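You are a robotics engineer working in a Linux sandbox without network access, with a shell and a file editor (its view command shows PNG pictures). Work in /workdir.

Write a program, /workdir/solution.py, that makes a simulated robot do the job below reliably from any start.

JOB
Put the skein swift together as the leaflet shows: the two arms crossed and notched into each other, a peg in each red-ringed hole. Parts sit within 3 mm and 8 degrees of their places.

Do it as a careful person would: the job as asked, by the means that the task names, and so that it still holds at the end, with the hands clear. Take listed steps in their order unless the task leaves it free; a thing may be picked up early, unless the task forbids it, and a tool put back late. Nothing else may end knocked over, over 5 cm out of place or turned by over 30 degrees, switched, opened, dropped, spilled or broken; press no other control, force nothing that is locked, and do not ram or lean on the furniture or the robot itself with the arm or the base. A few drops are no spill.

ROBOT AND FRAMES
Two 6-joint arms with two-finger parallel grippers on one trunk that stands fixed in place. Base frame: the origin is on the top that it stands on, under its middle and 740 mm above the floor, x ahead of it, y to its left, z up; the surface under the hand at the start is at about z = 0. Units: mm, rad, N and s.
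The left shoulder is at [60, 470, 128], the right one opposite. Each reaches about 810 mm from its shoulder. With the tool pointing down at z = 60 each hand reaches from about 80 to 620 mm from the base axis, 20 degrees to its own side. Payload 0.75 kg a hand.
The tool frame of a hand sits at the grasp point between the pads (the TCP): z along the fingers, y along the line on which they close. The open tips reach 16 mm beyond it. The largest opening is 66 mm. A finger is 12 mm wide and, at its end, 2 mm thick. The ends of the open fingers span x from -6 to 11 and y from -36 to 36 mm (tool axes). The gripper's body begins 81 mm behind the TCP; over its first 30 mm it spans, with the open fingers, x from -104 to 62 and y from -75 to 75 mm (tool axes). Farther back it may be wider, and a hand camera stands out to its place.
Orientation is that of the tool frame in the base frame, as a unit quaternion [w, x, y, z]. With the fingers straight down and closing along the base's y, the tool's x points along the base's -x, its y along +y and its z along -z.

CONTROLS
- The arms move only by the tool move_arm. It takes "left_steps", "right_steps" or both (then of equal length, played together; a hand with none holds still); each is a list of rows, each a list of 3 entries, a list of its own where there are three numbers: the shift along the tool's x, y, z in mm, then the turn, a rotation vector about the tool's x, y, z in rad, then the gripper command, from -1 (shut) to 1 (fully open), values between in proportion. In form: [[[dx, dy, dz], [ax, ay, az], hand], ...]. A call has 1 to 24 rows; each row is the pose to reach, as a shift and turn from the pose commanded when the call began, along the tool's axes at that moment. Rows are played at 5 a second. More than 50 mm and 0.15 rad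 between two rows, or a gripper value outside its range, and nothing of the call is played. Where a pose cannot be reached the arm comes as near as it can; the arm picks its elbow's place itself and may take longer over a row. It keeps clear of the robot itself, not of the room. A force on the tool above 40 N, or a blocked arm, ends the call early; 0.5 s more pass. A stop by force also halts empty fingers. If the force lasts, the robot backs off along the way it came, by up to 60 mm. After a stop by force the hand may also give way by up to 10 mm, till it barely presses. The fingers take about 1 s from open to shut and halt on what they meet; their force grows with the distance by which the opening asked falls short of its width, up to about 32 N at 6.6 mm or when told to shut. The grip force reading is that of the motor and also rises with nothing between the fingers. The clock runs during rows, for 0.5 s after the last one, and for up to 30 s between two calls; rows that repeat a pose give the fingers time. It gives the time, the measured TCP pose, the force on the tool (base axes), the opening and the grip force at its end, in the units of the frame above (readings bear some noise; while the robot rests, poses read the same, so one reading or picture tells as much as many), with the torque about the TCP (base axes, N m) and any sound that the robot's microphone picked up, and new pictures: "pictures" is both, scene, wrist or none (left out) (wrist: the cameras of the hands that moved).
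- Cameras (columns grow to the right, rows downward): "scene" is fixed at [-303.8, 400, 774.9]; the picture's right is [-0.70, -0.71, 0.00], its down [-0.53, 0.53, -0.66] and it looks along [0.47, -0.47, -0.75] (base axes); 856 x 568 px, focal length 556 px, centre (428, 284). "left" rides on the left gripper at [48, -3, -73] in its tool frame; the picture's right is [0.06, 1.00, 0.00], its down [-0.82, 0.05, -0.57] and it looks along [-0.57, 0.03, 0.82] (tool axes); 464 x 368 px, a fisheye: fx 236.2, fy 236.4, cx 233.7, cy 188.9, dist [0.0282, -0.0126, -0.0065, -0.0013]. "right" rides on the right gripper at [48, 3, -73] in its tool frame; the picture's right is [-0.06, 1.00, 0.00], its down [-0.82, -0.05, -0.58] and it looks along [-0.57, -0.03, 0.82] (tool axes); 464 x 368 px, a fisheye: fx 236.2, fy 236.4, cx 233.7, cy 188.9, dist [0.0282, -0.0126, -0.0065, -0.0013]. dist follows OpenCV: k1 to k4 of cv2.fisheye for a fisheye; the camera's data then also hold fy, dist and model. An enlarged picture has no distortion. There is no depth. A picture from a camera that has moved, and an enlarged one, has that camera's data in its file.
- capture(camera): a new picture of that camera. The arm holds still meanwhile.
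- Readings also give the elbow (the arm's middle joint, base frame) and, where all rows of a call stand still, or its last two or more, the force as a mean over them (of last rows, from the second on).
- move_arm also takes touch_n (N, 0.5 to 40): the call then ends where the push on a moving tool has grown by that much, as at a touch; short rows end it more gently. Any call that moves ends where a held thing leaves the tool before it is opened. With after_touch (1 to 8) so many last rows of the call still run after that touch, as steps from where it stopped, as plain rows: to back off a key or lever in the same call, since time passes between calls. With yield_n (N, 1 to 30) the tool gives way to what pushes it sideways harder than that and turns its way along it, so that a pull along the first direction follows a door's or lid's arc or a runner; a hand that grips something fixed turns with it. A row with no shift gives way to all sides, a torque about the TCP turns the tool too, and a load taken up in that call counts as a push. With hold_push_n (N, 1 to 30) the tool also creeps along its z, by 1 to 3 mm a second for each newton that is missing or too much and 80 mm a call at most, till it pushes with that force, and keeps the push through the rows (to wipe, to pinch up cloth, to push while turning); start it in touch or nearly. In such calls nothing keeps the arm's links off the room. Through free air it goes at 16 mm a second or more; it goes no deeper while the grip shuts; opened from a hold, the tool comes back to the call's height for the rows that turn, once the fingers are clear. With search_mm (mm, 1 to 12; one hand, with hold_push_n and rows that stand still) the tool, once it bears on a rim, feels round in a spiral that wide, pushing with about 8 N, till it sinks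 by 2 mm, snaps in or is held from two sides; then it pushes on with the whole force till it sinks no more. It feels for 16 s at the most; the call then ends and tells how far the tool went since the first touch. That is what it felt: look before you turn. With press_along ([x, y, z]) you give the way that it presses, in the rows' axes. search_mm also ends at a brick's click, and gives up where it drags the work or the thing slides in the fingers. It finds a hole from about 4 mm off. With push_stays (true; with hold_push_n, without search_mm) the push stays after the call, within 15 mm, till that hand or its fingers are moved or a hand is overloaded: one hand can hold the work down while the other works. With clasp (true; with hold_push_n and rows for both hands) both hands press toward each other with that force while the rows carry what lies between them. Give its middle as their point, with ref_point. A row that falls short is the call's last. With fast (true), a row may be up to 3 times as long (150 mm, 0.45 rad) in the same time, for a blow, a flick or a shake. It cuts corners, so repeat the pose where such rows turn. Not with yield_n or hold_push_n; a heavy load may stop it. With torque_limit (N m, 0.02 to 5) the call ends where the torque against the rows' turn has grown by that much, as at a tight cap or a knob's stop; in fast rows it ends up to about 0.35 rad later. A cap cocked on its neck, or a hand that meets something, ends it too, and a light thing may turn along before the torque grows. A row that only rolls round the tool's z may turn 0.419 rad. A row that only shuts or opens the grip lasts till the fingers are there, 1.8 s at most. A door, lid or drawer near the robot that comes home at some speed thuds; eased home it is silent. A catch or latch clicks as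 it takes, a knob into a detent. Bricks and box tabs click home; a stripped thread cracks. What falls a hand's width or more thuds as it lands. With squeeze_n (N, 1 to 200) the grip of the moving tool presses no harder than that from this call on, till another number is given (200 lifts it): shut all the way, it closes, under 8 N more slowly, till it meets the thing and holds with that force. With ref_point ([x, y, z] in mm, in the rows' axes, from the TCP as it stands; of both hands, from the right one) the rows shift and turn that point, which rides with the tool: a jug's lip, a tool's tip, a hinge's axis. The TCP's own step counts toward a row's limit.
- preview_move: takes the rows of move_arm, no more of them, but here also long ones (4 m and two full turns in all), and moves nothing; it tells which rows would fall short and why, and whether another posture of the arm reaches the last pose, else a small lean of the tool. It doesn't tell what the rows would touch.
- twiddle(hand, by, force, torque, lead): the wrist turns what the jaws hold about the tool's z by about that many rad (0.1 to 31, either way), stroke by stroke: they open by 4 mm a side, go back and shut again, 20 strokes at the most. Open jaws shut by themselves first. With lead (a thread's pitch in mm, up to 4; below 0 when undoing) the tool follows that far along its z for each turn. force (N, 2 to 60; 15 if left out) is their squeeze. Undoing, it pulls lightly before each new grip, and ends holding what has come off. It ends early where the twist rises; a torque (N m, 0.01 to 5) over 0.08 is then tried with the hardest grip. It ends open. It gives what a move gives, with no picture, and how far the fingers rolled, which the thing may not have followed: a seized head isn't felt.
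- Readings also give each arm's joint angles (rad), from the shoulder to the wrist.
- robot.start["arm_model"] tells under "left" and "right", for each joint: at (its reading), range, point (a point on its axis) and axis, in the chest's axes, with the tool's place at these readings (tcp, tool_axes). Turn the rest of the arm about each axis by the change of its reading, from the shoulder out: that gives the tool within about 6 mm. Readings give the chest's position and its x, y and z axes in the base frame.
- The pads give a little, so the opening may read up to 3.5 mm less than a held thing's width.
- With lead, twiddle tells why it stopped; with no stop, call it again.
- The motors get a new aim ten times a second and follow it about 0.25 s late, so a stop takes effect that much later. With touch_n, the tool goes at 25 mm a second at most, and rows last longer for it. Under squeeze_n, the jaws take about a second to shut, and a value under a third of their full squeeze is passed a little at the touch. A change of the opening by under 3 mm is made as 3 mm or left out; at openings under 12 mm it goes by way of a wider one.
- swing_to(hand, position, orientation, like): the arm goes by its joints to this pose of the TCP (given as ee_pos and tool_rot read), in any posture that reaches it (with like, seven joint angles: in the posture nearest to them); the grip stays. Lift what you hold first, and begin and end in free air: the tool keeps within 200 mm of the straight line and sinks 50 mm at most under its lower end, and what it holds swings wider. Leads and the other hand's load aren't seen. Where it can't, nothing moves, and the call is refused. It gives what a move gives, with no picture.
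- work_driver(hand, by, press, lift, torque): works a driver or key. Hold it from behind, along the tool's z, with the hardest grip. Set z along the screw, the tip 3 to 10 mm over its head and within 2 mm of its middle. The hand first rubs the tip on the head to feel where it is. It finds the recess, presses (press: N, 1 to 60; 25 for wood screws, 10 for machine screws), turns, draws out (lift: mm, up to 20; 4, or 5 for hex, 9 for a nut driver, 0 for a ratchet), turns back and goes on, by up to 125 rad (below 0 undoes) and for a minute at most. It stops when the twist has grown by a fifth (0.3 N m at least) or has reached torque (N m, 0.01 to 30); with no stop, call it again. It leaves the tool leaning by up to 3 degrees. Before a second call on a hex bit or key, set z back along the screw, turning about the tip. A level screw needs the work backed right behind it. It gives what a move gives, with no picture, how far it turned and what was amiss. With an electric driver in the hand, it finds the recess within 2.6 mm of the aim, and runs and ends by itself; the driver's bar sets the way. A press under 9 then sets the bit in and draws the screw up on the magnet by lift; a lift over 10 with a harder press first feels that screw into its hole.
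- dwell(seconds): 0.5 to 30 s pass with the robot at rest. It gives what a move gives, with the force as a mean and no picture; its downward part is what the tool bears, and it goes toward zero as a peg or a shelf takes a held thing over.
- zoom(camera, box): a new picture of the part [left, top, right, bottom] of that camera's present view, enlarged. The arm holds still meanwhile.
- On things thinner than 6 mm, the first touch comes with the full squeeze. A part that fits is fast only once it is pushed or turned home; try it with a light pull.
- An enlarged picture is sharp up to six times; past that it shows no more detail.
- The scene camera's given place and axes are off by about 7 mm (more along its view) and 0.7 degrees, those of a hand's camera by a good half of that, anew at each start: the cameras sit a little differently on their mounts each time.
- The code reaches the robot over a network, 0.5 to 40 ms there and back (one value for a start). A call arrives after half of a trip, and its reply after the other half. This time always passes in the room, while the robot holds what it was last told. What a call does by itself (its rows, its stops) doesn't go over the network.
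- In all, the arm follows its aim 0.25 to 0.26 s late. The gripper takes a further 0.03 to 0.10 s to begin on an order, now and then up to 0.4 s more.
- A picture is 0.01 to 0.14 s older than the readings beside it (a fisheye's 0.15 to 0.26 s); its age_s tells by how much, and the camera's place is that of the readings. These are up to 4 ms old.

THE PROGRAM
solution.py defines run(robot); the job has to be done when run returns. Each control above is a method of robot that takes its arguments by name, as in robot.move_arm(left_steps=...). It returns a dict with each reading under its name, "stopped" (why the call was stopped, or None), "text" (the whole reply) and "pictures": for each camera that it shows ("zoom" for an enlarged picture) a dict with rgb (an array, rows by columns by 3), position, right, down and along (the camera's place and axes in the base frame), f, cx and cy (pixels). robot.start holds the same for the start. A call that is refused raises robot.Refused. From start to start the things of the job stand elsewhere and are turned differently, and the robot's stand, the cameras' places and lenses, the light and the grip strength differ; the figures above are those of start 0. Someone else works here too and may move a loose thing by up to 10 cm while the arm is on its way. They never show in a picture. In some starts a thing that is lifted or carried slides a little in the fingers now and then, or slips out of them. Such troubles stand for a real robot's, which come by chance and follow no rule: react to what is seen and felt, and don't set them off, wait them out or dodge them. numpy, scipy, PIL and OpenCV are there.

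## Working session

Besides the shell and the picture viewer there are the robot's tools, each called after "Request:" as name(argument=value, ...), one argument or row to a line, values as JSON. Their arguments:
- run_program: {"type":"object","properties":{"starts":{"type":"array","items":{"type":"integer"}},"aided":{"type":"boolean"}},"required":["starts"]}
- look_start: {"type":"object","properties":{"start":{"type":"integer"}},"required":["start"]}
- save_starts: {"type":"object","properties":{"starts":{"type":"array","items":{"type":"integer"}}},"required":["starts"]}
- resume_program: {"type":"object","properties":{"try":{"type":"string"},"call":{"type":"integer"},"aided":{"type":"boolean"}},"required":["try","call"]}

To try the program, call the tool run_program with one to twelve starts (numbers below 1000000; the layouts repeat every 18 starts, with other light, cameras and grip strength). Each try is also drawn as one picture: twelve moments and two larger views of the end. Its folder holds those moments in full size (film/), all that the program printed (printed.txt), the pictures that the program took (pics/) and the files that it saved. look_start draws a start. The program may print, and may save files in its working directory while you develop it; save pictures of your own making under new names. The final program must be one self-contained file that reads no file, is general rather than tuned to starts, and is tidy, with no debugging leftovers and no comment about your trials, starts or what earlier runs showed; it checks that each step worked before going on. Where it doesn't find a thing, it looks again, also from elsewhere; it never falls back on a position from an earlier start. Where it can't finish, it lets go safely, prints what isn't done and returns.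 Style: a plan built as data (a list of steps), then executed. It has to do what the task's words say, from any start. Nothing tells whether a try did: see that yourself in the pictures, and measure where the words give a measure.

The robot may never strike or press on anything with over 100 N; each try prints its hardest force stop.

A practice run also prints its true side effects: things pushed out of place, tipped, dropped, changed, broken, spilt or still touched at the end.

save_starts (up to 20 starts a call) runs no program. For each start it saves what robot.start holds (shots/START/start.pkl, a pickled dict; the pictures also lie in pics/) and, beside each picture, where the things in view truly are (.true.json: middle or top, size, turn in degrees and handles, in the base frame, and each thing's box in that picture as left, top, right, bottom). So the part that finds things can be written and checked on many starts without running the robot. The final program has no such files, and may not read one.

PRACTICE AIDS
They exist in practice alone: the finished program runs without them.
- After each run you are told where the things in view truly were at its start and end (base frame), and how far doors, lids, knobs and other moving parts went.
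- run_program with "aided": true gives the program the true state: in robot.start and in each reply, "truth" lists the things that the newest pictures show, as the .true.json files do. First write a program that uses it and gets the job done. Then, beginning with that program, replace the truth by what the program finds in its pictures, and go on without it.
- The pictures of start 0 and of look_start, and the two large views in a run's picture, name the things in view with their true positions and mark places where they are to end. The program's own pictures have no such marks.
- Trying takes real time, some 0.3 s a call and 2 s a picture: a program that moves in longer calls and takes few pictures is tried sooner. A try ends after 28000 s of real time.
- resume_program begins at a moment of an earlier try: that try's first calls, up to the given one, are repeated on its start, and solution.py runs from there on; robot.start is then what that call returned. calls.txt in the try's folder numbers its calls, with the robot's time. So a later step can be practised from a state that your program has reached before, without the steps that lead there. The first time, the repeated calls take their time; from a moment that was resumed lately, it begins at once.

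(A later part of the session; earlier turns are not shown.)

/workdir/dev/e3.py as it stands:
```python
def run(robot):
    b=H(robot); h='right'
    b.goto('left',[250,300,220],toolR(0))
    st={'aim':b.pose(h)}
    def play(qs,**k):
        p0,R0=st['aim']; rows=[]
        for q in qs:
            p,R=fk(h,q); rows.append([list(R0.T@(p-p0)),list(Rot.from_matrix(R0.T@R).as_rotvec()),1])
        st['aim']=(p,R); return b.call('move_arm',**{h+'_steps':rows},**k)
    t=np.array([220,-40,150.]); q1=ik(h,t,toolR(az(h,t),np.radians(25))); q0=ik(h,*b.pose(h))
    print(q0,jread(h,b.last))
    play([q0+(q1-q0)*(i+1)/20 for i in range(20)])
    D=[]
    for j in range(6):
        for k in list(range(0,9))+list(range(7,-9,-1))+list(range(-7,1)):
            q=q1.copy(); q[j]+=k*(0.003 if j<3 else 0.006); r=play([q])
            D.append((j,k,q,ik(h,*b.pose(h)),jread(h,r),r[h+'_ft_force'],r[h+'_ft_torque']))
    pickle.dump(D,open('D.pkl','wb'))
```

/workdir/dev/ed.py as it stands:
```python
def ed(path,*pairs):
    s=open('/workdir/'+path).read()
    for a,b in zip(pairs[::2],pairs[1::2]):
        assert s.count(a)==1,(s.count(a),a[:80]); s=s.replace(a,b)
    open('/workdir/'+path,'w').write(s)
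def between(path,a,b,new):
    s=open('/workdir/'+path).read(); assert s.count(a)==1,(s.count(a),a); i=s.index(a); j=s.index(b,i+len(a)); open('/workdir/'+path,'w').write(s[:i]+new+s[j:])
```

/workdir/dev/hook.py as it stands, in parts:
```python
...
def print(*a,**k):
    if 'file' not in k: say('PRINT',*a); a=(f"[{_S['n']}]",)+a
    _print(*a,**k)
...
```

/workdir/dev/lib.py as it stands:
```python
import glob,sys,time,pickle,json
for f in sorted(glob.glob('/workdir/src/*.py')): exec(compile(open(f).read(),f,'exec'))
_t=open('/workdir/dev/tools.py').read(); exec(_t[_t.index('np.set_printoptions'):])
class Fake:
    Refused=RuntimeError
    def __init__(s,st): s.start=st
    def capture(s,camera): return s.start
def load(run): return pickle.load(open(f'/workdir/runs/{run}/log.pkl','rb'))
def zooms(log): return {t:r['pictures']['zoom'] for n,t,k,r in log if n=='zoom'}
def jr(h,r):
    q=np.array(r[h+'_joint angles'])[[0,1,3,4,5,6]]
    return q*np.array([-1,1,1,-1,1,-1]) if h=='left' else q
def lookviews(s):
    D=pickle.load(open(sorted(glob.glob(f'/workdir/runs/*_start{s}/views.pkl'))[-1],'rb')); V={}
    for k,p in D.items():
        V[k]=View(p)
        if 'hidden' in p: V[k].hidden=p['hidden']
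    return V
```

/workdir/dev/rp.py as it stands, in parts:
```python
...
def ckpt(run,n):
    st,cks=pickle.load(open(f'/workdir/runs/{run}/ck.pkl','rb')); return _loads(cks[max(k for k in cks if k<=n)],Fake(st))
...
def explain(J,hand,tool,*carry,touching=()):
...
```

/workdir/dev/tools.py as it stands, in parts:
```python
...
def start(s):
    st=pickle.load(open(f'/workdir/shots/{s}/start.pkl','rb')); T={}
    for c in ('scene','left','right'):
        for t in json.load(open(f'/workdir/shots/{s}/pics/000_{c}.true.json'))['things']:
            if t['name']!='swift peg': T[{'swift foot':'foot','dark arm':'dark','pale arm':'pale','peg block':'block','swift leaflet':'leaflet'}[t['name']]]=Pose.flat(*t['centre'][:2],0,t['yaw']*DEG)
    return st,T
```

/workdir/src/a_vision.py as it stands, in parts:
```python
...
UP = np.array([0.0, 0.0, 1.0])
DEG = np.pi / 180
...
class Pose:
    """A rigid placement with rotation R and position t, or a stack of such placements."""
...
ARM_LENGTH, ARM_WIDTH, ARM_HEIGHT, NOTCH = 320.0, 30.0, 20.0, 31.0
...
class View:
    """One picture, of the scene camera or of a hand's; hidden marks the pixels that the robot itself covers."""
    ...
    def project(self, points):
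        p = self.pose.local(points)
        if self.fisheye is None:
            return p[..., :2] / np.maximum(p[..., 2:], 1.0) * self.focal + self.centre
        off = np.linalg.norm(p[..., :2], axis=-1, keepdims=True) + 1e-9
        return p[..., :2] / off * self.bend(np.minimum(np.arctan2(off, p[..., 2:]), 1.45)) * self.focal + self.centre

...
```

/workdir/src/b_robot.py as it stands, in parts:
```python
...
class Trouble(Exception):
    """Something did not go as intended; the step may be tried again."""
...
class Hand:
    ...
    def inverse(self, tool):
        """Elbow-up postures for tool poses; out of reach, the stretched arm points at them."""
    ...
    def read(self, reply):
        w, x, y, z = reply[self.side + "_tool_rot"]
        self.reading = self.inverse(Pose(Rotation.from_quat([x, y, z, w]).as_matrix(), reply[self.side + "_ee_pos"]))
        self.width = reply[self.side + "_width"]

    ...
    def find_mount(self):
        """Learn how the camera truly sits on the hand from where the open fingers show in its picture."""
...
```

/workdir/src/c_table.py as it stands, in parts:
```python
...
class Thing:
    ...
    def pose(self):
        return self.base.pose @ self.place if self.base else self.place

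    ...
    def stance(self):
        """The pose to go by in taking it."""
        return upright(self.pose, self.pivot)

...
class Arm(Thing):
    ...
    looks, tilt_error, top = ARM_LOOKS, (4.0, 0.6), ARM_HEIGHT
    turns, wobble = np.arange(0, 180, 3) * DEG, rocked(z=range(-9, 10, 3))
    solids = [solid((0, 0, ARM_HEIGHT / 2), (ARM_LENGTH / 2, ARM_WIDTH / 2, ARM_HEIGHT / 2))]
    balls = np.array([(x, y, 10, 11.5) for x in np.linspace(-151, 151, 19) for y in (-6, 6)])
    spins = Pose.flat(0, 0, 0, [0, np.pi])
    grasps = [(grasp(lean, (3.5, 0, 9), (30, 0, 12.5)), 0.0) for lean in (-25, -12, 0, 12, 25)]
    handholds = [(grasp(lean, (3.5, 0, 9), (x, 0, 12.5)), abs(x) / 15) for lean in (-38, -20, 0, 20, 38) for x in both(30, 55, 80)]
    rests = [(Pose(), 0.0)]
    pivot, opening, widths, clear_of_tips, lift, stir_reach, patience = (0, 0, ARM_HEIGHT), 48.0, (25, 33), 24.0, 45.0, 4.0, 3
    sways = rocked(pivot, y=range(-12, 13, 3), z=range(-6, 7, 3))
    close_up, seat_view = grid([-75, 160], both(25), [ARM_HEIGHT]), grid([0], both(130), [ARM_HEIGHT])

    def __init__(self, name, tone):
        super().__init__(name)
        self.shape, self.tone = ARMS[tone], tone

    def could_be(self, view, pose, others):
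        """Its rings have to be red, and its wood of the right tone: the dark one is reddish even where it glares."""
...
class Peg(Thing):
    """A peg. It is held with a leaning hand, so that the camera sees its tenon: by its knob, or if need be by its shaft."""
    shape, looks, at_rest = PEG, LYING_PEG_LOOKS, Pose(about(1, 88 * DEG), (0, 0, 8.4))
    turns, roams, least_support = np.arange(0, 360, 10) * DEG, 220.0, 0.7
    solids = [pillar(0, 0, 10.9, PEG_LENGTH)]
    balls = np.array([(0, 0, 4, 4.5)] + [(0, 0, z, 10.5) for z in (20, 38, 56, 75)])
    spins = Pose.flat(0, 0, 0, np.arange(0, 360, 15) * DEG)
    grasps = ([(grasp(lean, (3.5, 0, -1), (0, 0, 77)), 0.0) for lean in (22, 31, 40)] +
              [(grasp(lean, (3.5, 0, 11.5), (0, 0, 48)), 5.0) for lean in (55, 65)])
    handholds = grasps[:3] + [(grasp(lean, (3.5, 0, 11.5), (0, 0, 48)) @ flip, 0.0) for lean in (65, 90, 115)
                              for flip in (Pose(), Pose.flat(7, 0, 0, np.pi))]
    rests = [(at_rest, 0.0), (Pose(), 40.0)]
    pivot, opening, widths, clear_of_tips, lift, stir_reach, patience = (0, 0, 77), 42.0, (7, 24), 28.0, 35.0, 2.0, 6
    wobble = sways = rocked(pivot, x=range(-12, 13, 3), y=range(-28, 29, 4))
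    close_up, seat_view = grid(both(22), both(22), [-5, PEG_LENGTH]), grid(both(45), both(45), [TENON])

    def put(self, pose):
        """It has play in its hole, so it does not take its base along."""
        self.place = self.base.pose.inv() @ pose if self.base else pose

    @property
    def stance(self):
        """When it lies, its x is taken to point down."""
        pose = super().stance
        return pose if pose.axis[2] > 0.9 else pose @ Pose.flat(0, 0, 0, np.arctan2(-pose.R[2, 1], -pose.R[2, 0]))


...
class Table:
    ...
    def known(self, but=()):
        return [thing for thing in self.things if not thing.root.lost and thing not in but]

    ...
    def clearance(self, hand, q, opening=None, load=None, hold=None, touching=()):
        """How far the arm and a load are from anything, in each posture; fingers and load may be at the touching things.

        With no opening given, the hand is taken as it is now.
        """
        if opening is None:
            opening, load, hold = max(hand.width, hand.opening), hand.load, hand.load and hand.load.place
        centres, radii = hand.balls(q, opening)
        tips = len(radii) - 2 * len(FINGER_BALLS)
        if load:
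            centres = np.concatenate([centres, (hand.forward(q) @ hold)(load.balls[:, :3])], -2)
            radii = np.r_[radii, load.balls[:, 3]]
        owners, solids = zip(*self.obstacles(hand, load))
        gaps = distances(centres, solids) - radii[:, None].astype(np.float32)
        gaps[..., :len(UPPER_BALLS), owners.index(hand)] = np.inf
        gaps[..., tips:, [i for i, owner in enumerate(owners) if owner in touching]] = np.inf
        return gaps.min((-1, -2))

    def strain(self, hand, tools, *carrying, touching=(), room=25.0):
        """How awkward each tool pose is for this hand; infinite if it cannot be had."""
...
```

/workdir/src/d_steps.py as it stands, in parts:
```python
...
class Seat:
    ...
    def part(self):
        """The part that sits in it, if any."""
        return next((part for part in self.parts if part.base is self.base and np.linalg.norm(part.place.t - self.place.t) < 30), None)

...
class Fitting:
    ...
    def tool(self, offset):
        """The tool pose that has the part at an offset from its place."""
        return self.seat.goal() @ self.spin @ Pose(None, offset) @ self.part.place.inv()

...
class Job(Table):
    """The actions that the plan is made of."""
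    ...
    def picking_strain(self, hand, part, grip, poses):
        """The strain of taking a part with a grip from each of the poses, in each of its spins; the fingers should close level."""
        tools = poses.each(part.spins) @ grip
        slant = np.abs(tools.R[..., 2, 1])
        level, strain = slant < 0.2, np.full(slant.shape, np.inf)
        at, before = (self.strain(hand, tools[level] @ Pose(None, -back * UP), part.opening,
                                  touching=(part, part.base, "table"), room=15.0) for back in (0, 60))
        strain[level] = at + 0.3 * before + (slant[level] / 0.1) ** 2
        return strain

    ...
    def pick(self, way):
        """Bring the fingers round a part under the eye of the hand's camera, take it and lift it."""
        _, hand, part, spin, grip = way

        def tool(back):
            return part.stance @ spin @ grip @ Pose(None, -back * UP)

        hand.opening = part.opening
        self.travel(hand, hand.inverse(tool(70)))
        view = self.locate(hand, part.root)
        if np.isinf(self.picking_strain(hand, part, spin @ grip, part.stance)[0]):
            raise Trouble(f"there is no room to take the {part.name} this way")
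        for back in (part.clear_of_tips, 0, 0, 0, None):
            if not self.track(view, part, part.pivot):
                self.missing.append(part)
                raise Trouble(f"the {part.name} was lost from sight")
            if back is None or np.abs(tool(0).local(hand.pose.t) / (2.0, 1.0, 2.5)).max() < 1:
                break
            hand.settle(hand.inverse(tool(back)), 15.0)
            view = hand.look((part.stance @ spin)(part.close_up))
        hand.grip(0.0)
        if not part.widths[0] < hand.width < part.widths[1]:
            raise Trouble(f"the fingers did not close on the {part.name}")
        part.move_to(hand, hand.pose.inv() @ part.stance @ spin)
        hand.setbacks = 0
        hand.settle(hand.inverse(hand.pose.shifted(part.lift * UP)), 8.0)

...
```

```bash
cd /workdir; cat src/b_robot.py; cat dev/hook.py; cat /tmp/e3.py
```

```text
# ---------------------------------------------------------------- the arms

ELBOW, FOREARM, HAND_LENGTH = np.array([60.0, 0.0, 300.0]), 300.0, 199.8
JOINT_LOW = np.array([-3.0, -1.78, 0.1, -3.0, 0.15, -3.0])
JOINT_HIGH = np.array([3.0, 1.19, 3.0, 3.0, 2.15, 3.0])
DEAD_BAND = np.array([0.002, 0.012, 0.008, 0.004, 0.005, 0.004])
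OFFSET_SPREAD = np.array([0.6, 0.6, 0.6, 2.0, 1.2, 2.5]) * DEG
PARKED = np.array([0.0, -0.15, 1.3, 0.0, 2.05, 0.0])
WAIST, SHOULDER, WRIST_PITCH, WRIST_ROLL = 0, 1, 4, 5
FULL_OPENING = 66.0
FINGER_EDGE = np.array([(18.0, 18.3, -28.5), (8.9, 0, 15.6), (-1.6, 0, 15.7), (-10.7, 2.1, -15.5)])
FINGER_ROOT = np.array([(-25.0, 1, -72), (-25, 150, -72), (26, 150, -44), (26, 28, -42)])
RAIL = np.array([(-10.0, -200, -69), (-10, 200, -69), (-10, 200, -105), (-10, -200, -105)])

# The links as balls (x, y, z, radius) in their own frames; a finger's y is counted from its pad.
UPPER_BALLS = np.array([(0, 0, z, 30) for z in range(90, 290, 35)] + [(5, 0, 295, 38), (55, 0, 300, 48)], float)
FORE_BALLS = np.array([(0, 0, z, 32) for z in range(40, 170, 32)] + [(0, 0, z, 46) for z in (200, 235, 270, 300)], float)
BODY_BALLS = np.array([(0, 0, -165, 42), (5, 0, -125, 44), (48, 0, -73, 16), (-45, 0, -112, 28), (-84, 0, -108, 36)] +
                      [(x, y, -98, 26) for x in (-2, 34) for y in (-50, -17, 17, 50)] + [(10, y, -100, 22) for y in (-80, 80)], float)
FINGER_BALLS = np.array([(3.5, 2, 10, 6.5), (3.5, 4.5, 0, 8.5), (3.5, 8, -13, 13), (3, 13, -32, 20), (2, 17, -58, 25)])


class Trouble(Exception):
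    """Something did not go as intended; the step may be tried again."""


class Fingers(Shape):
    """The edges of both fingers that the hand's own camera sees, placed by a pose in the tool frame."""

    def __init__(self, opening, frame):
        self.lines = [frame.local((FINGER_EDGE + (0, opening / 2, 0)) * (1, side, 1))[::side] for side in (1, -1)]

    def outline(self, eye, step):
        return join([line_points(a, b, 1.0) for line in self.lines for a, b in zip(line, line[1:])])


class Hand:
    """One arm with its gripper and camera.

    Joint angles q are true ones: the motors' readings plus offsets that are learnt from what the camera sees.
    """

    def __init__(self, robot, side):
        start = robot.start
        self.robot, self.side, self.sign = robot, side, 1 if side == "left" else -1
        self.shoulder = Pose(np.transpose(start["chest axes"]), start["chest position"])((60.0, 470.0 * self.sign, 0))
        self.read(start)
        self.aim, self.aim_lost, self.offsets = self.reading, np.zeros(6, bool), np.zeros(6)
        self.lags = np.array([-DEAD_BAND, DEAD_BAND])
        self.opening = FULL_OPENING
        self.lens = View(start["pictures"][side])
        self.mount = self.given_mount = self.forward(self.reading).inv() @ self.lens.pose
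        self.riders, self.goal, self.shunned, self.setbacks, self.knocks = [], self.pose, [], 0, 0

    # -- kinematics

    def links(self, q):
        """Poses of the upper arm, the forearm and the tool, for one posture or a stack of them."""
        q = np.moveaxis(q, -1, 0)
        upper = Pose(about(2, q[0]) @ about(1, q[1]), self.shoulder)
        fore = upper @ Pose(about(1, q[2]), ELBOW)
        wrist = fore @ Pose(about(2, q[3]) @ about(1, q[4]) @ about(2, q[5]), FOREARM * UP)
        return upper, fore, wrist @ Pose(None, HAND_LENGTH * UP)

    def forward(self, q):
        return self.links(q)[2]

    def inverse(self, tool):
        """Elbow-up postures for tool poses; out of reach, the stretched arm points at them."""
        x, y, z = np.moveaxis(tool.t - HAND_LENGTH * tool.axis - self.shoulder, -1, 0)
        upper, crank = np.linalg.norm(ELBOW), np.arctan2(ELBOW[0], ELBOW[2])
        waist, slope, span = np.arctan2(y, x), np.arctan2(np.hypot(x, y), z), np.sqrt(x * x + y * y + z * z)
        rise = slope - np.arccos(np.clip((upper ** 2 + span ** 2 - FOREARM ** 2) / (2 * upper * span), -1, 1)) - crank
        fall = slope + np.arccos(np.clip((FOREARM ** 2 + span ** 2 - upper ** 2) / (2 * FOREARM * span), -1, 1))
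        M = (about(2, waist) @ about(1, fall)).swapaxes(-1, -2) @ tool.R
        return np.stack([waist, rise, fall - rise, np.arctan2(M[..., 1, 2], M[..., 0, 2]),
                         np.arccos(np.clip(M[..., 2, 2], -1, 1)), np.arctan2(M[..., 2, 1], -M[..., 2, 0])], -1)

    def balls(self, q, opening):
        """Centres and radii of balls that cover the arm; those of the fingers come last."""
        fingers = [(FINGER_BALLS + (0, opening / 2, 0, 0)) * (1, side, 1, 1) for side in (1, -1)]
        groups = [UPPER_BALLS, FORE_BALLS, np.vstack([BODY_BALLS, *fingers])]
        centres = [link(group[:, :3]) for link, group in zip(self.links(q), groups)]
        return np.concatenate(centres, -2), np.vstack(groups)[:, 3]

    @property
    def q(self):
        return self.reading + self.offsets

    @property
    def pose(self):
        return self.forward(self.q)

    @property
    def load(self):
        return self.riders[0] if self.riders else None

    @property
    def parked(self):
        return np.abs(self.q - PARKED).max() < 0.15

    # -- moving

    def read(self, reply):
        w, x, y, z = reply[self.side + "_tool_rot"]
        self.reading = self.inverse(Pose(Rotation.from_quat([x, y, z, w]).as_matrix(), reply[self.side + "_ee_pos"]))
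        self.width = reply[self.side + "_width"]

    def play(self, aims):
        """Send joint aims to the arm, as rows of tool poses."""
        for first in range(0, len(aims), 24):
            batch = aims[first:first + 24]
            steps = self.forward(self.aim).inv() @ self.forward(batch)
            grip = float(2 * self.opening / FULL_OPENING - 1)
            rows = [[t.tolist(), turning.tolist(), grip] for t, turning in zip(steps.t, rotvec_of(steps.R))]
            reply = self.robot.move_arm(**{self.side + "_steps": rows})
            self.read(reply)
            self.aim = batch[-1]
            if reply["stopped"] or "out of reach" in reply["text"]:
                self.aim, self.aim_lost = self.reading.copy(), np.ones(6, bool)
                self.knocks += any(word in (reply["stopped"] or "") for word in ("force", "blocked"))
                raise Trouble(reply["stopped"] or f"the {self.side} arm cannot get there")

    def move(self, q, pace=28.0, may_touch=False):
        """Go straight through joint space to q, at most pace mm a row.

        Friction makes a joint trail its aim. How far it does so each way is learnt from slow, free moves.
        """
        change, before = q - self.q, self.reading
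        moving, way = np.abs(change) > 0.0008, ((change > 0).astype(int), np.arange(6))
        goal = np.where(moving, q - self.offsets + self.lags[way], self.aim)
        start = goal - change * moving
        course = self.forward(np.linspace(start, goal, 17))
        speed = max(np.linalg.norm(np.diff(course.t, axis=0), axis=1).max() / pace,
                    np.linalg.norm(rotvec_of(course.R[:-1].swapaxes(1, 2) @ course.R[1:]), axis=1).max() / (pace / 240))
        strides = np.ones(int(np.ceil(16 * speed)) + 2)
        strides[[0, -1]] = 0.4
        share = np.r_[np.cumsum(strides) / strides.sum(), 1]
        self.play(start + share[:, None] * (goal - start))
        if not may_touch and pace < 25:
            shortfall = (q - self.q) * moving
            found = self.aim_lost & moving & ((self.reading - before) * np.sign(change) > 0.01)
            self.aim, self.aim_lost = self.aim - shortfall * found, self.aim_lost & ~found
            self.lags[way] += 0.5 * shortfall * ~found

    def settle(self, q, pace=28.0):
        """Move to q, then make up for what the soft joints fell short."""
        self.move(q, pace)
        for _ in range(2):
            if np.linalg.norm(self.pose.t - self.forward(q).t) > 2.0:
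                self.move(np.where(np.abs(q - self.q) > 0.4 * DEAD_BAND, q, self.q), pace)

    def stir(self, q, point, radius):
        """Circle a point that rides on the tool round where posture q has it, while the other joints keep their push."""
        joints, centre = [WAIST, WRIST_PITCH], self.aim.copy()
        centre[joints] = (q - self.offsets + self.lags.mean(0))[joints]
        levers = np.linalg.norm(self.forward(q + 1e-3 * np.eye(6)[joints])(point[None])[:, 0] - self.forward(q)(point), axis=1) / 1e-3
        angles = np.arange(11) * np.pi / 4
        aims = np.tile(centre, (len(angles) + 2, 1))
        aims[:-2, joints] += np.c_[np.cos(angles), np.sin(angles)] * (radius / levers + DEAD_BAND[joints])
        self.play(aims)

    def relax(self):
        """Put each aim in the middle of its joint's friction, so that no joint is about to slip."""
        self.play(np.tile(self.reading + self.lags.mean(0), (2, 1)))

    def grip(self, opening):
        self.opening = opening
        self.play(np.tile(self.aim, (4, 1)))

    # -- seeing

    def look(self, points=None):
        """A new picture of the hand's camera: the whole view, or enlarged round the given points."""
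        self.lens.pose = self.pose @ self.mount
        box = None if points is None else self.lens.box_round(points)
        if box is None or np.hypot(box[2] - box[0], box[3] - box[1]) > 400:
            picture = self.robot.capture(camera=self.side)["pictures"][self.side]
        else:
            picture = self.robot.zoom(camera=self.side, box=box)["pictures"]["zoom"]
        view = View(picture, self)
        self.reading = self.inverse(view.pose @ self.given_mount.inv())
        tool = self.pose
        view.pose = tool @ self.mount
        view.hide(tool(RAIL))
        for side in (1, -1):
            view.hide(tool((np.vstack([FINGER_EDGE, FINGER_ROOT]) + (0, self.width / 2, 0)) * (1, side, 1)))
        return view

    def find_mount(self):
        """Learn how the camera truly sits on the hand from where the open fingers show in its picture."""
        views = [self.lens, View(self.robot.capture(camera=self.side)["pictures"][self.side])]
        fingers = Fingers(FULL_OPENING, self.given_mount)
        shifts = np.array(list(itertools.product(np.arange(-10, 10.1, 1.0), repeat=3)))
        darker_inside = 0
        for view in views:
            view.pose = Pose()
            points, _, normals = contour(view, fingers, Pose())
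            pixels = view.project(points[::2] + shifts[:, None])
            inside, outside = (view.sample(view.lab[..., 0], pixels + k * normals[::2]) for k in (2, -2))
            darker_inside += np.tanh((outside - inside) / 15).mean(1)
        fit = refine(views, fingers, Pose(None, shifts[darker_inside.argmax()]), (3, 2, 2), give=(0.25,) * 3, shift=4.0)
        if fit.support > 0.5:
            self.mount = self.given_mount @ fit.pose.inv()


# ======== dev hook
import pickle, time as _time, os, traceback, io
np.set_printoptions(precision=1,suppress=True,linewidth=170)
_S={'n':0,'fit':None,'pic':0,'log':[],'truth':None,'views':[],'cks':{},'picks':0}
_RESUME=None; _INJECT=None
_out=open('debug.txt','w')
def say(*a):
    print(f"[{_S['n']}]",*a,file=_out,flush=True)
class Spy:
    def __init__(s,r): s.r=r; s.start=r.start; s.Refused=r.Refused
    def __getattr__(s,n):
        def f(**k):
            try: r=getattr(s.r,n)(**k)
            except Exception as e: say('REFUSED',n,str(e)[:200]); raise
            _S['n']+=1; _S['log'].append((n,k,{a:b for a,b in r.items() if a not in ('pictures','arm_model')}))
            if r.get('truth'): _S['truth']=r['truth']
            if r.get('stopped'): say('STOPPED',r['stopped'])
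            t=r.get('text','')
            for w in ('thud','click','sound','heard','out of reach'):
                if w in t.lower(): say('SOUND',[l[:200] for l in t.splitlines() if w in l.lower()]); break
            return r
        return f
class _P(pickle.Pickler):
    def persistent_id(s,o):
        if isinstance(o,type) and globals().get(o.__name__) is o and o.__module__==Job.__module__: return ('cls',o.__name__)
        if isinstance(o,Spy): return ('robot',)
        if isinstance(o,View): return ('lens',[h.side for h in _S['job'].hands if h.lens is o][0])
def _dumps(j):
    b=io.BytesIO(); _P(b).dump(j); return b.getvalue()
def _loads(b,robot):
    class U(pickle.Unpickler):
        def persistent_load(s,p): return globals()[p[1]] if p[0]=='cls' else robot if p[0]=='robot' else View(robot.start['pictures'][p[1]])
    J=U(io.BytesIO(b)).load()
    for t in (J.dark,J.pale): t.shape=ARMS[t.tone]
    return J
def _ps(p): return f"{p.t} yaw{p.yaw/DEG:.1f} ax{p.axis[:2]/DEG}"
_refine=refine
def refine(*a,**k):
    _S['fit']=_refine(*a,**k); _S['fits'].append(_S['fit']); return _S['fit']
_S['fits']=[]
def _mark(view,thing,pose,ok):
    if not hasattr(view,'im'):
        view.im=view.rgb[...,::-1].copy(); view.no=_S['n']
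        cv2.drawContours(view.im,cv2.findContours(view.hidden,cv2.RETR_LIST,cv2.CHAIN_APPROX_SIMPLE)[0],-1,(255,0,255))
        cv2.putText(view.im,str(view.no),(4,16),0,0.6,(0,255,255),2)
    if pose is not None:
        for u,v in contour(view,thing.shape,pose,_S['job'].others(thing.family()))[1]: cv2.circle(view.im,(int(u*16),int(v*16)),12,(255,255,0) if ok else (0,0,255),-1,cv2.LINE_AA,4)
    cv2.imwrite(f"o_{view.no:03d}.jpg",view.im,[1,88])
def _wrap_see(name):
    old=getattr(Job,name)
    def f(self,view,t,*a,**k):
        before=None if t.root.lost else t.pose; _S['fit']=None; _S['fits']=[]; t0=_time.process_time()
        _S['views'].append((_S['n'],name,t.name,view.pose.R,view.pose.t,_dumps(self)))
        ok=old(self,view,t,*a,**k); fit=_S['fit']
        if ok and _S['fits']: fit=min(_S['fits'][::-1],key=lambda x:round(np.abs(x.pose.t-t.pose.t).max(),3)) if name=='track' else fit
        d='' if before is None or not ok else f"d{t.pose.t-before.t}"
        say(f"  {name}{len(_S['fits']) if name=='track' and len(_S['fits'])>1 else ''} {t.name} {'ok' if ok else 'FAIL'}",'' if fit is None else f"s{fit.support:.2f} n{fit.count} e{fit.spread:.2f}",_ps(t.pose) if ok else '',d,f"{_time.process_time()-t0:.1f}s")
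        _mark(view,t,t.pose if ok else fit and fit.pose,ok); return ok
    setattr(Job,name,f)
for _n in ('spot','track','search','search_block'): _wrap_see(_n)
def _wrap(cls,name,show):
    old=getattr(cls,name)
    def f(self,*a,**k):
        t0=_time.process_time(); r=old(self,*a,**k); say(name,show(self,r,*a),f"{_time.process_time()-t0:.1f}s"); return r
    setattr(cls,name,f)
_wrap(Table,'learn',lambda j,r,*a:f"{j.hands[0].offsets/DEG} {j.hands[1].offsets/DEG} {j.scene_shift}")
_wrap(Job,'survey',lambda j,r,*a:' '.join(f"{t.name}{t.pose.t[:2]}{t.pose.yaw/DEG:.0f}" for t in j.known(j.pegs)))
_wrap(Hand,'find_mount',lambda h,r,*a:f"{h.side} {(h.given_mount.inv()@h.mount).t}")
_wrap(Hand,'grip',lambda h,r,*a:f"{h.side} {a} width {h.width}")
_wrap(Hand,'move',lambda h,r,q,*a:f"{h.side} tcp {h.pose.t} err {h.pose.t-h.forward(q).t} dq {(h.q-q)*1e3} F {_S['log'][-1][2][h.side+'_ft_force']} w {h.width}")
_wrap(Table,'route',lambda t,r,h,q:f"{h.side} {len(r)} -> {q}")
_wrap(Fitting,'watch',lambda f,r:f"MISS {r} yaw {wrap(2*(f.part.pose.yaw-f.seat.goal().yaw))/2/DEG:.1f} tilt {f.part.pose.axis[:2]/DEG}")
_wrap(Job,'best_turn',lambda j,r:f"{r/DEG:.0f} from {(j.dark.pose if j.on_pin.part else j.on_pin.goal()).yaw/DEG:.0f}")
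_wrap(Job,'turn_cross',lambda j,r,a:f"{j.active.side} now {j.dark.pose.yaw/DEG:.0f}")
_wrap(Job,'seek',lambda j,r,t:f"{t.name} {bool(r)}")
_wrap(Job,'choose',lambda j,r,*a:f"{r[0].hand.side} {r[0].part.name} seat {r[1] and j.seats.index(r[1])} pick {r[0].strain:.1f} total {j.total_strain(r[0],r[1],r[1].goal()) if r[1] else -1:.1f} lean {np.arctan2(r[0].grip.axis[0],-r[0].grip.axis[2])/DEG:.0f} at {r[0].grip.t}")
_wrap(Fitting,'lower',lambda j,r,*a:f"{r}")
_wrap(Fitting,'enter',lambda j,r,*a:f"{r}")
_wrap(Seat,'holds',lambda s,r,fit:f"{r} miss {s.miss(fit.pose)} tilt {angle_between(fit.pose.axis,s.goal().axis)/DEG:.1f} s{fit.support:.2f} e{fit.spread:.1f}")
_wrap(Hand,'stir',lambda h,r,q,p,rad:f"{rad} tcp {h.pose.t} F {_S['log'][-1][2][h.side+'_ft_force']}")
_wrap(Job,'see_load',lambda j,r,h:f"{h.side} {h.load.name} hold {_ps(h.load.place.inv())}")
_wrap(Job,'set_down',lambda j,r,h:"")
def _drop(hand,why):
    say('INJECT',why,hand.load.name,_ps(hand.load.pose)); print('inject',why,hand.load.name); keep=hand.opening; hand.grip(hand.load.opening); hand.opening=keep
    raise Trouble('dropped')
def _due(where,part):
    if not _INJECT: return False
    key=(where,'peg' if isinstance(part,Peg) else part.tone); _S[key]=_S.get(key,0)+1
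    return key+(_S[key],) in _INJECT
_settle=Hand.settle
def _s(self,q,pace=28.0):
    if self.load and pace==8.0 and _due('lift',self.load):
        self.move(self.inverse(self.pose.shifted((0,0,self.load.lift*(0.6+0.6*np.random.default_rng(int(1e4*abs(self.reading[0]))).random())))),8.0); _drop(self,'lift')
    _settle(self,q,pace)
Hand.settle=_s
_travel=Table.travel
def _t(self,hand,q):
    if hand.load and _due('carry',hand.load):
        r=self.route(hand,q); self.active=hand; hand.move(r[0] if len(r)>1 else (hand.q+q)/2,20.0); _drop(hand,'carry')
    _travel(self,hand,q)
Table.travel=_t
_line=Fitting.line_up
def _l(self):
    if _due('hover',self.part): _drop(self.hand,'hover')
    _line(self)
Fitting.line_up=_l
_frun=Fitting.run
def _f(self):
    if _due('near',self.part): _drop(self.hand,'near')
    _frun(self)
Fitting.run=_f
def checkpoint(j):
    _S['cks'][_S['n']]=_dumps(j); say('CHECKPOINT'); pickle.dump((_S['start'],_S['cks']),open('ck.pkl','wb'))
_Job=Job
_init=Job.__init__
def _i(self,robot):
    _S['job']=self
    if _RESUME:
        robot.start,cks=pickle.load(open(f'/workdir/runs/{_RESUME[0]}/ck.pkl','rb')); _S['n']=_RESUME[1]
        self.__dict__.update(_loads(cks[_RESUME[1]],robot).__dict__); Thing.stays=itertools.count(1000+10*_S['n'])
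    else: _init(self,robot)
    _S['start']=robot.start
Job.__init__=_i
def attempt(what,action):
    checkpoint(_S['job'])
    try: action()
    except Trouble as trouble: print(f"{what}: {trouble}"); return False
    except Exception: print(what,traceback.format_exc()[-700:]); return False
    return True
_print=print
def print(*a,**k):
    if 'file' not in k: say('PRINT',*a); a=(f"[{_S['n']}]",)+a
    _print(*a,**k)
_run=run
def run(robot):
    try: _run(Spy(robot))
    except Exception: print(traceback.format_exc()[-1500:])
    pickle.dump((_S['log'],_S['views']),open('log.pkl','wb')); print('robot time',[r['time'] for _,_,r in _S['log'] if 'time' in r][-1],'cpu',round(_time.process_time()))
exec(open("/workdir/dev/mc.py").read().rsplit("if __name__",1)[0])
_r=open('/workdir/dev/rp.py').read(); exec(_r[_r.index('import io'):])
for k in sys.argv[1:]:
    t0=time.time()
    if ':' in k: r,n=k.split(':'); J=ckpt(r,int(n))
    else: J,t=moved(int(k))
    print(k,plan(J),f"{time.time()-t0:.0f}s",flush=True)
```

```bash
cd /workdir; ls runs | tail -8; cat dev/mc.py; cat dev/rp.py; grep -n "CHECKPOINT\|PRINT\|INJECT" runs/027_start6/debug.txt | head -30
```

```text
026_start13
026_start2
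026_start4
026_start8
027_start13
027_start4
027_start6
027_start9
# usage: mc.py seed0 seed1 -> plans with one thing moved at random
exec(open('/workdir/dev/p1.py').read().split("if __name__")[0])
def moved(seed):
    g=np.random.default_rng(seed); J=mkjob(seed%18); t=[J.foot,J.dark,J.pale,J.block][g.choice(4,p=[.3,.3,.3,.1])]; p0=t.pose
    for _ in range(200):
        a,d=g.uniform(0,7),g.uniform(50,100); t.put(Pose.flat(*(p0.t[:2]+d*np.array([np.cos(a),np.sin(a)])),0,p0.yaw+g.normal(0,0.06)))
        pts=np.vstack(t.hulls(0)); 
        if isinstance(t,Arm): pts=t.pose(grid(np.linspace(-160,160,33),[-15,15],[10]))
        solids=J.fixtures+[(o.pose@p,h,r) for o in J.known(t.family()) for p,h,r in o.solids]
        if distances(pts,solids).min()>3: break
    return J,t
if __name__=='__main__':
  for s in range(int(sys.argv[1]),int(sys.argv[2])):
    J,t=moved(s); w=f"{t.name[:4]}{t.pose.t[:2].round()}"; print(s,s%18,w,plan(J),flush=True)
exec(open('/workdir/dev/lib.py').read())
import io
from PIL import Image
_cache={}
def _run(run):
    if run not in _cache: _cache[run]=(*load(run),pickle.load(open(f'/workdir/runs/{run}/ck.pkl','rb'))[0])
    return _cache[run]
def _loads(b,robot):
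    class U(pickle.Unpickler):
        def persistent_load(s,p): return globals()[p[1]] if p[0]=='cls' else robot if p[0]=='robot' else View(robot.start['pictures'][p[1]])
        def find_class(s,m,n): return globals()[n] if n in globals() and not m.startswith('numpy') else super().find_class(m,n)
    J=U(io.BytesIO(b)).load()
    for t in (J.dark,J.pale): t.shape=ARMS[t.tone]
    return J
def picture(run,n,off=0):
    calls=[i+1 for i,c in enumerate(_run(run)[0]) if c[0] in('zoom','capture')]; files=[f for f in sorted(glob.glob(f'/workdir/runs/{run}/pics/*.png'),key=lambda f:int(f.split('/')[-1].split('_')[0])) if '/000_' not in f]
    f=files[len(files)-len(calls)+calls.index(n-off)]; d=json.load(open(f[:-3]+'json')); d['rgb']=np.array(Image.open(f).convert('RGB')); return d
def entries(run): return [(i,v[0],v[1],v[2]) for i,v in enumerate(_run(run)[1])]
def replay(run,i,off=0):
    log,views,st=_run(run); n,name,tn,R,t,b=views[i]; J=_loads(b,Fake(st)); k=log[n-1-off][1]; p=picture(run,n,off)
    thing=[x for x in J.things if x.name==tn][0]
    if k['camera']=='scene':
        v=View(p); v.hide_balls(np.linspace((0, 0, 30), (-230, 0, 780), 40), np.r_[48, 45, 40, np.full(37, 26)])
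        for h in J.hands: v.hide_balls(*h.balls(h.q,h.width))
    else:
        h=J.hands[k['camera']=='right']; v=View(p,h); v.pose=Pose(R,t); tool=v.pose@h.mount.inv(); v.hide(tool(RAIL))
        for side in (1,-1): v.hide(tool((np.vstack([FINGER_EDGE, FINGER_ROOT]) + (0, h.width / 2, 0)) * (1, side, 1)))
    v.pose=Pose(R,t)
    return J,v,thing
def ckpt(run,n):
    st,cks=pickle.load(open(f'/workdir/runs/{run}/ck.pkl','rb')); return _loads(cks[max(k for k in cks if k<=n)],Fake(st))
def row(x): return ' '.join(f"{v:4.1f}" if v<60 else '   -' for v in x)
def outlook(J):
    poses={J.foot:upright(J.foot.pose)@Pose.flat(0,0,0,HEADINGS)}; I=np.arange(-18,19)
    print('    ',' '.join(f"{5*i:4d}" for i in I))
    for seat in J.seats:
        goals=poses[seat.parts[0]]=poses[seat.base]@(seat.part or seat).place
        if not seat.part: print(f'seat',row(np.min([np.full(72,100.)]+[J.total_strain(w,seat,goals)+10*(w.part.base is None) for w in J.pickings(seat.parts)],0)[I]))
    print('turn',row(J.turning_strain(poses[J.dark])[0][36+I])); print('both',row(J.turning_strain(poses[J.dark],poses[J.pale])[0][36+I]))
def explain(J,hand,tool,*carry,touching=()):
    q=hand.inverse(tool); wrist=tool.t-HAND_LENGTH*tool.axis-hand.shoulder
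    opening,load,hold=(list(carry)+[None,None])[:3]
    c,r=hand.balls(q,opening); tips=len(r)-2*len(FINGER_BALLS)
    if load: c=np.concatenate([c,(hand.forward(q)@hold)(load.balls[:,:3])]); r=np.r_[r,load.balls[:,3]]
    owners,solids=zip(*J.obstacles(hand,load)); g=distances(c,solids)-r[:,None]; g[:len(UPPER_BALLS),owners.index(hand)]=np.inf
    g[tips:,[i for i,o in enumerate(owners) if o in touching]]=np.inf; i,k=np.unravel_index(g.argmin(),g.shape)
    part='upper' if i<len(UPPER_BALLS) else 'fore' if i<len(UPPER_BALLS)+len(FORE_BALLS) else f'body{i-len(UPPER_BALLS)-len(FORE_BALLS)}' if i<tips else 'finger' if i<tips+10 else 'load'
    return f"span {np.linalg.norm(wrist):.0f} q {q[2:].round(1)} gap {g.min():.0f} {part}-{getattr(owners[k],'name',getattr(owners[k],'side',owners[k]))}"
1:[0] CHECKPOINT
56:[23] CHECKPOINT
84:[42] INJECT carry dark arm [  89.7 -294.6  122.4] yaw14.1 ax[-8.  26.9]
85:[42] PRINT inject carry dark arm
87:[43] PRINT put the dark arm on the foot's pin: dropped
88:[43] CHECKPOINT
96:[49] CHECKPOINT
98:[49] PRINT put the dark arm on the foot's pin: no hand can fetch the part and bring it to its place
99:[49] CHECKPOINT
102:[51] CHECKPOINT
104:[51] PRINT put the dark arm on the foot's pin: no hand can fetch the part and bring it to its place
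105:[51] CHECKPOINT
107:[52] CHECKPOINT
109:[52] PRINT put the dark arm on the foot's pin: no hand can fetch the part and bring it to its place
110:[52] CHECKPOINT
112:[53] CHECKPOINT
114:[53] PRINT put the dark arm on the foot's pin: no hand can fetch the part and bring it to its place
115:[53] CHECKPOINT
117:[54] CHECKPOINT
119:[54] PRINT put the dark arm on the foot's pin: no hand can fetch the part and bring it to its place
120:[54] CHECKPOINT
122:[55] CHECKPOINT
124:[55] PRINT put the dark arm on the foot's pin: no hand can fetch the part and bring it to its place
125:[55] CHECKPOINT
127:[56] CHECKPOINT
129:[56] PRINT put the dark arm on the foot's pin: no hand can fetch the part and bring it to its place
130:[56] CHECKPOINT
132:[57] CHECKPOINT
134:[57] PRINT put the dark arm on the foot's pin: no hand can fetch the part and bring it to its place
135:[57] CHECKPOINT
```

```bash
cd /workdir; cat dev/p1.py; cat dev/lib.py; cat > /tmp/e4.py <<'E'
exec(open("/workdir/dev/mc.py").read().rsplit("if __name__",1)[0])
_r=open('/workdir/dev/rp.py').read(); exec(_r[_r.index('import io'):])
J=ckpt('027_start6',49)
for t in J.known(): print(t.name,t.pose.t.round(),round(t.pose.yaw/DEG))
p=J.dark
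for h in J.hands:
    for g,r in p.grasps+p.handholds[::7]:
        for s in (0,1):
            print(h.side,g.t.round(),s,explain(J,h,p.stance@p.spins[s]@g,p.opening,touching=(p,None,'table')))
E
python3 /tmp/e4.py | head -50; ls runs/027_start6; grep -i -A12 "true\|truly" runs/027_start6/printed.txt | head -5
```

```text
exec(open('/workdir/dev/lib.py').read())
def mkjob(s):
    st,T=start(s); J=Job(Fake(st))
    for h in J.hands: h.reading=PARKED.copy()
    for t,n in ((J.foot,'foot'),(J.dark,'dark'),(J.pale,'pale'),(J.block,'block'),(J.leaflet,'leaflet')):
        if n in T: t.move_to(None,T[n])
    return J
def plan(J):
    o=''
    for seats,n in [([J.on_pin],1),([J.across],1)]+[(J.rings,n) for n in (1,2,3,4)]:
      for k in range(4):
        if sum(bool(s.part) for s in seats)>=n: break
        if k==3: return o+' | NONE'
        a=J.best_turn(); J.foot.put(J.foot.pose@Pose.flat(0,0,0,a))
        if not J.on_pin.part: o+=f" head {J.on_pin.goal().yaw/DEG%180:.0f}"
        elif a: o+=f" TURN{a/DEG:.0f}"
        try: w,seat=J.choose(seats)
        except Trouble: return o+' | NONE'
        o+=f" | {w.hand.side[0]}{np.arctan2(w.grip.axis[0],-w.grip.axis[2])/DEG:.0f} {w.strain-3*bool(w.part.base):.0f}"
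        if seat: o+=f"+{J.total_strain(w,seat,seat.goal())-w.strain:.0f}"; w.part.move_to(seat.base,seat.place)
        else: c,p=J.resting_place(w.hand,w.part,w.grip); o+=f" SHIFT{p.t[:2].round()}{c:.0f}"; w.part.move_to(None,p)
    return o
if __name__=='__main__':
  for s in map(int,sys.argv[1:]):
    J=mkjob(s); t0=time.time(); print(s,plan(J),f"{time.time()-t0:.1f}s {'' if not J.leaflet.lost else 'NOLEAF'}")
import glob,sys,time,pickle,json
for f in sorted(glob.glob('/workdir/src/*.py')): exec(compile(open(f).read(),f,'exec'))
_t=open('/workdir/dev/tools.py').read(); exec(_t[_t.index('np.set_printoptions'):])
class Fake:
    Refused=RuntimeError
    def __init__(s,st): s.start=st
    def capture(s,camera): return s.start
def load(run): return pickle.load(open(f'/workdir/runs/{run}/log.pkl','rb'))
def zooms(log): return {t:r['pictures']['zoom'] for n,t,k,r in log if n=='zoom'}
def jr(h,r):
    q=np.array(r[h+'_joint angles'])[[0,1,3,4,5,6]]
    return q*np.array([-1,1,1,-1,1,-1]) if h=='left' else q
def lookviews(s):
    D=pickle.load(open(sorted(glob.glob(f'/workdir/runs/*_start{s}/views.pkl'))[-1],'rb')); V={}
    for k,p in D.items():
        V[k]=View(p)
        if 'hidden' in p: V[k].hidden=p['hidden']
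    return V
foot [160.  65.   0.] -18
dark arm [  84. -254.    0.] 10
pale arm [  81. -305.    0.] 11
peg block [153. 294.   0.] 115
leaflet [-220.  152.    0.] 88
peg 1 [197. 282.  11.] 115
peg 2 [134. 252.  11.] 115
peg 3 [172. 336.  11.] 115
peg 4 [108. 307.  11.] 115
left [37.  0. 19.] 0 span 721 q [ 0.2 -0.4  1.7 -1.6] gap 25 upper-fixture
left [37.  0. 19.] 1 span 754 q [0.2 0.4 1.8 1.3] gap -42 fore-fixture
left [35.  0. 21.] 0 span 723 q [ 0.2 -0.2  1.7 -1.6] gap 26 upper-fixture
left [35.  0. 21.] 1 span 744 q [0.2 0.2 1.7 1.4] gap -18 body13-fixture
left [34.  0. 22.] 0 span 726 q [ 0.2 -0.   1.7 -1.7] gap 23 body14-fixture
left [34.  0. 22.] 1 span 736 q [ 0.2 -0.   1.7  1.4] gap -6 body13-fixture
left [32.  0. 22.] 0 span 731 q [ 0.2  0.2  1.7 -1.7] gap 10 body14-fixture
left [32.  0. 22.] 1 span 728 q [ 0.2 -0.2  1.7  1.4] gap 8 body13-fixture
left [29.  0. 22.] 0 span 738 q [ 0.2  0.4  1.8 -1.7] gap -6 fore-fixture
left [29.  0. 22.] 1 span 722 q [ 0.2 -0.4  1.6  1.5] gap 21 body13-fixture
left [-22.   0.  17.] 0 span 719 q [ 0.2 -0.7  1.6 -1.6] gap 7 body4-table
left [-22.   0.  17.] 1 span 747 q [0.2 0.7 1.8 1.4] gap -35 fore-fixture
left [36.  0. 20.] 0 span 721 q [ 0.2 -0.4  1.7 -1.6] gap 25 upper-fixture
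left [36.  0. 20.] 1 span 750 q [0.2 0.3 1.8 1.3] gap -33 fore-fixture
left [-52.   0.  22.] 0 span 739 q [ 0.2 -0.   1.7 -1.8] gap -20 body14-fixture
left [-52.   0.  22.] 1 span 725 q [ 0.2 -0.   1.7  1.5] gap 27 upper-fixture
left [55.  0. 22.] 0 span 731 q [ 0.2  0.3  1.7 -1.7] gap 18 body14-fixture
left [55.  0. 22.] 1 span 727 q [ 0.2 -0.3  1.6  1.4] gap 2 body13-fixture
left [-83.   0.  22.] 0 span 782 q [ 0.2  0.6  1.9 -1.9] gap -47 fore-fixture
left [-83.   0.  22.] 1 span 726 q [ 0.2 -0.7  1.7  1.6] gap 22 upper-fixture
right [37.  0. 19.] 0 span 287 q [2.4 0.4 1.1 0.6] gap -3 finger-pale arm
right [37.  0. 19.] 1 span 229 q [ 2.6 -0.6  0.9 -0.9] gap -1 finger-pale arm
right [35.  0. 21.] 0 span 266 q [2.4 0.2 0.9 0.8] gap -3 finger-pale arm
right [35.  0. 21.] 1 span 227 q [ 2.6 -0.3  0.8 -1.3] gap -1 finger-pale arm
right [34.  0. 22.] 0 span 248 q [2.5 0.  0.8 1.1] gap -3 finger-pale arm
right [34.  0. 22.] 1 span 230 q [ 2.6  0.   0.8 -1.7] gap -1 finger-pale arm
right [32.  0. 22.] 0 span 233 q [ 2.6 -0.3  0.7  1.6] gap -3 finger-pale arm
right [32.  0. 22.] 1 span 238 q [ 2.5  0.3  0.9 -2.1] gap -2 finger-pale arm
right [29.  0. 22.] 0 span 222 q [ 2.6 -0.6  0.8  2. ] gap -3 finger-pale arm
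right [29.  0. 22.] 1 span 251 q [ 2.5  0.5  1.  -2.4] gap -2 finger-pale arm
right [-22.   0.  17.] 0 span 269 q [2.4 0.6 1.1 0.5] gap -5 body4-dark arm
right [-22.   0.  17.] 1 span 217 q [ 2.6 -0.9  0.9 -0.7] gap -6 body4-dark arm
right [36.  0. 20.] 0 span 279 q [2.4 0.3 1.  0.7] gap -3 finger-pale arm
right [36.  0. 20.] 1 span 227 q [ 2.6 -0.5  0.8 -1. ] gap -1 finger-pale arm
right [-52.   0.  22.] 0 span 229 q [2.6 0.  0.8 1.5] gap -1 finger-pale arm
right [-52.   0.  22.] 1 span 255 q [ 2.5  0.   0.8 -2.1] gap -3 finger-pale arm
right [55.  0. 22.] 0 span 229 q [ 2.6 -0.5  0.7  1.7] gap -3 finger-pale arm
right [55.  0. 22.] 1 span 236 q [ 2.5  0.4  0.9 -2.2] gap -1 finger-pale arm
right [-83.   0.  22.] 0 span 258 q [ 2.5 -0.6  1.1  2.6] gap -2 finger-pale arm
right [-83.   0.  22.] 1 span 343 q [ 2.1  0.4  1.3 -2.7] gap -4 finger-pale arm
calls.txt
ck.pkl
debug.txt
film
film.png
log.pkl
o_005.jpg
o_008.jpg
o_012.jpg
o_014.jpg
o_017.jpg
o_021.jpg
o_023.jpg
o_026.jpg
o_030.jpg
o_034.jpg
o_037.jpg
o_041.jpg
o_048.jpg
o_049.jpg
pics
printed.txt
solution.py
```

```bash
cd /workdir; cat > /tmp/f1.py <<'E'
exec(open('/workdir/dev/lib.py').read())
st,T=start(0); J=Job(Fake(st)); h=J.hands[0]
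v=View(st['pictures']['left']); 
h.find_mount(); v.pose=h.mount
im=cv2.resize(v.rgb[...,::-1],None,fx=3,fy=3,interpolation=cv2.INTER_CUBIC)
im=(255*(im/255.)**0.6).astype(np.uint8)
for z,x in ((16,9),(8,10),(0,11),(-8,12),(-16,14)):
    for y in range(33,54,4):
        for s in (1,-1):
            u=v.project(np.array([[x,s*y,z]],float))[0]*3+1
            cv2.circle(im,(int(u[0]),int(u[1])),2,(0,255,255) if y==33 else (0,0,255),-1)
cv2.imwrite('v/a.png',im[400:1104])
E
python3 /tmp/f1.py
```

```text
(no output)
```

View /workdir/v/a.png

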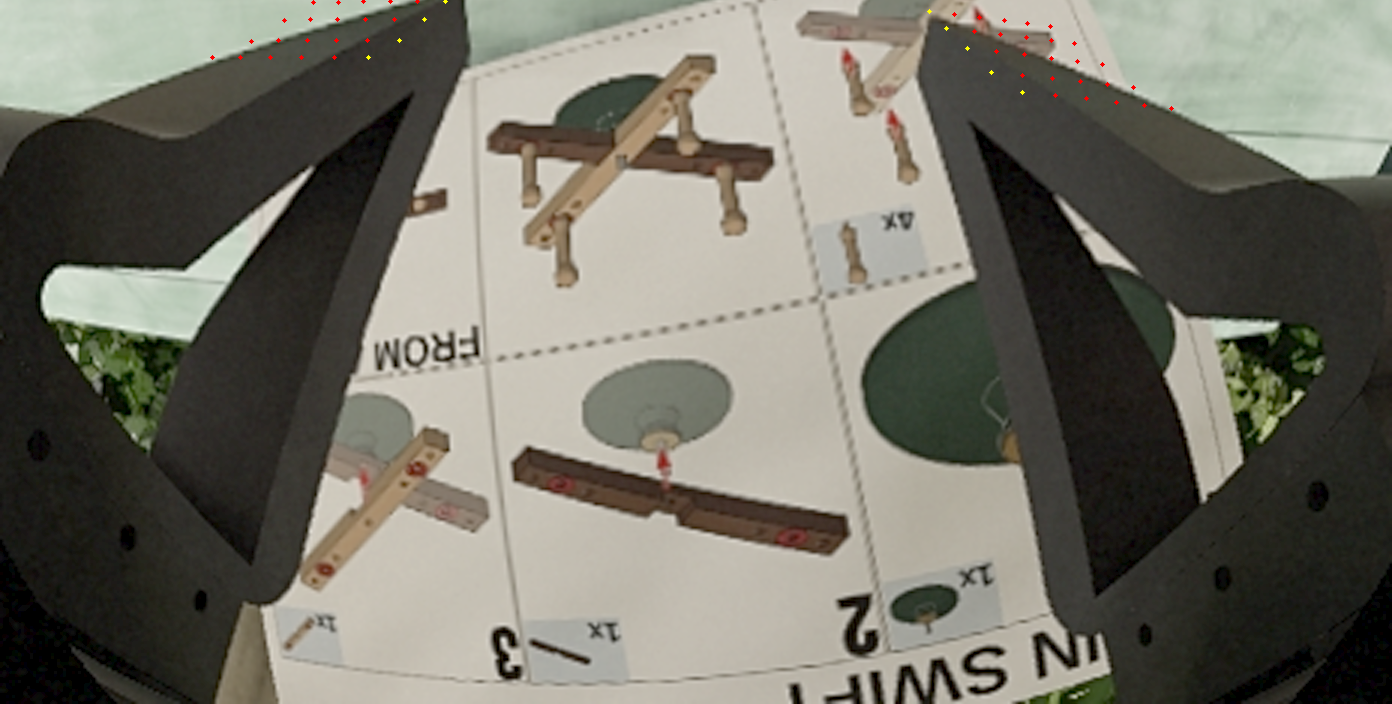

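```bash
cd /workdir; cp -r src bak/src_2310; cat > /tmp/ed1.py <<'E'
exec(open('/workdir/dev/ed.py').read())
ed('src/b_robot.py',"[(3.5, 2, 10, 6.5), (3.5, 4.5, 0, 8.5), (3.5, 8, -13, 13), (3, 13, -32, 20), (2, 17, -58, 25)]","[(3.5, -1, 10, 6.5), (3.5, 1, 0, 8.5), (3.5, 5, -16, 13), (3, 11, -34, 20), (2, 17, -58, 25)]")
ed('src/c_table.py',"max(hand.width, hand.opening), hand.load,","max(hand.width, hand.opening) + 6, hand.load,",
 "    pivot, opening, widths, clear_of_tips, lift, stir_reach, patience = (0, 0, ARM_HEIGHT), 48.0, (25, 33), 24.0, 45.0, 4.0, 3\n",
 "    widths, least_opening, opening = (25, 33), 37.0, 48.0\n    pivot, clear_of_tips, lift, stir_reach, patience = (0, 0, ARM_HEIGHT), 24.0, 45.0, 4.0, 3\n",
 "    pivot, opening, widths, clear_of_tips, lift, stir_reach, patience = (0, 0, 77), 42.0, (7, 24), 28.0, 35.0, 2.0, 6\n",
 "    widths, least_opening, opening = (7, 24), 32.0, 42.0\n    pivot, clear_of_tips, lift, stir_reach, patience = (0, 0, 77), 28.0, 35.0, 2.0, 6\n")
ed('src/d_steps.py',"tools[level] @ Pose(None, -back * UP), part.opening,\n                                  touching=(part, part.base, \"table\"), room=15.0)",
 "tools[level] @ Pose(None, -back * UP), part.least_opening,\n                                  touching=(part, part.base, \"table\"), room=17.0)",
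 """        if np.isinf(self.picking_strain(hand, part, spin @ grip, part.stance)[0]):
            raise Trouble(f"there is no room to take the {part.name} this way")
""","""        room = self.clearance(hand, hand.inverse(tool(0)), part.least_opening, touching=(part, part.base, "table"))
        if room < -1 or np.isinf(self.strain(hand, tool(0)[None], 0.0, touching=self.things + ["table"])[0]):
            raise Trouble(f"there is no room to take the {part.name} this way")
        hand.opening = min(part.least_opening + max(room, 0), part.opening)
""")
E
python3 /tmp/ed1.py; python3 /tmp/e3.py 027_start6:49
```

```text
027_start6:49  head 57 | r-12 3+1 | r-25 1+1 | l22 0+0 | l22 0+0 | l22 1+0 | l22 1+0 14s
```

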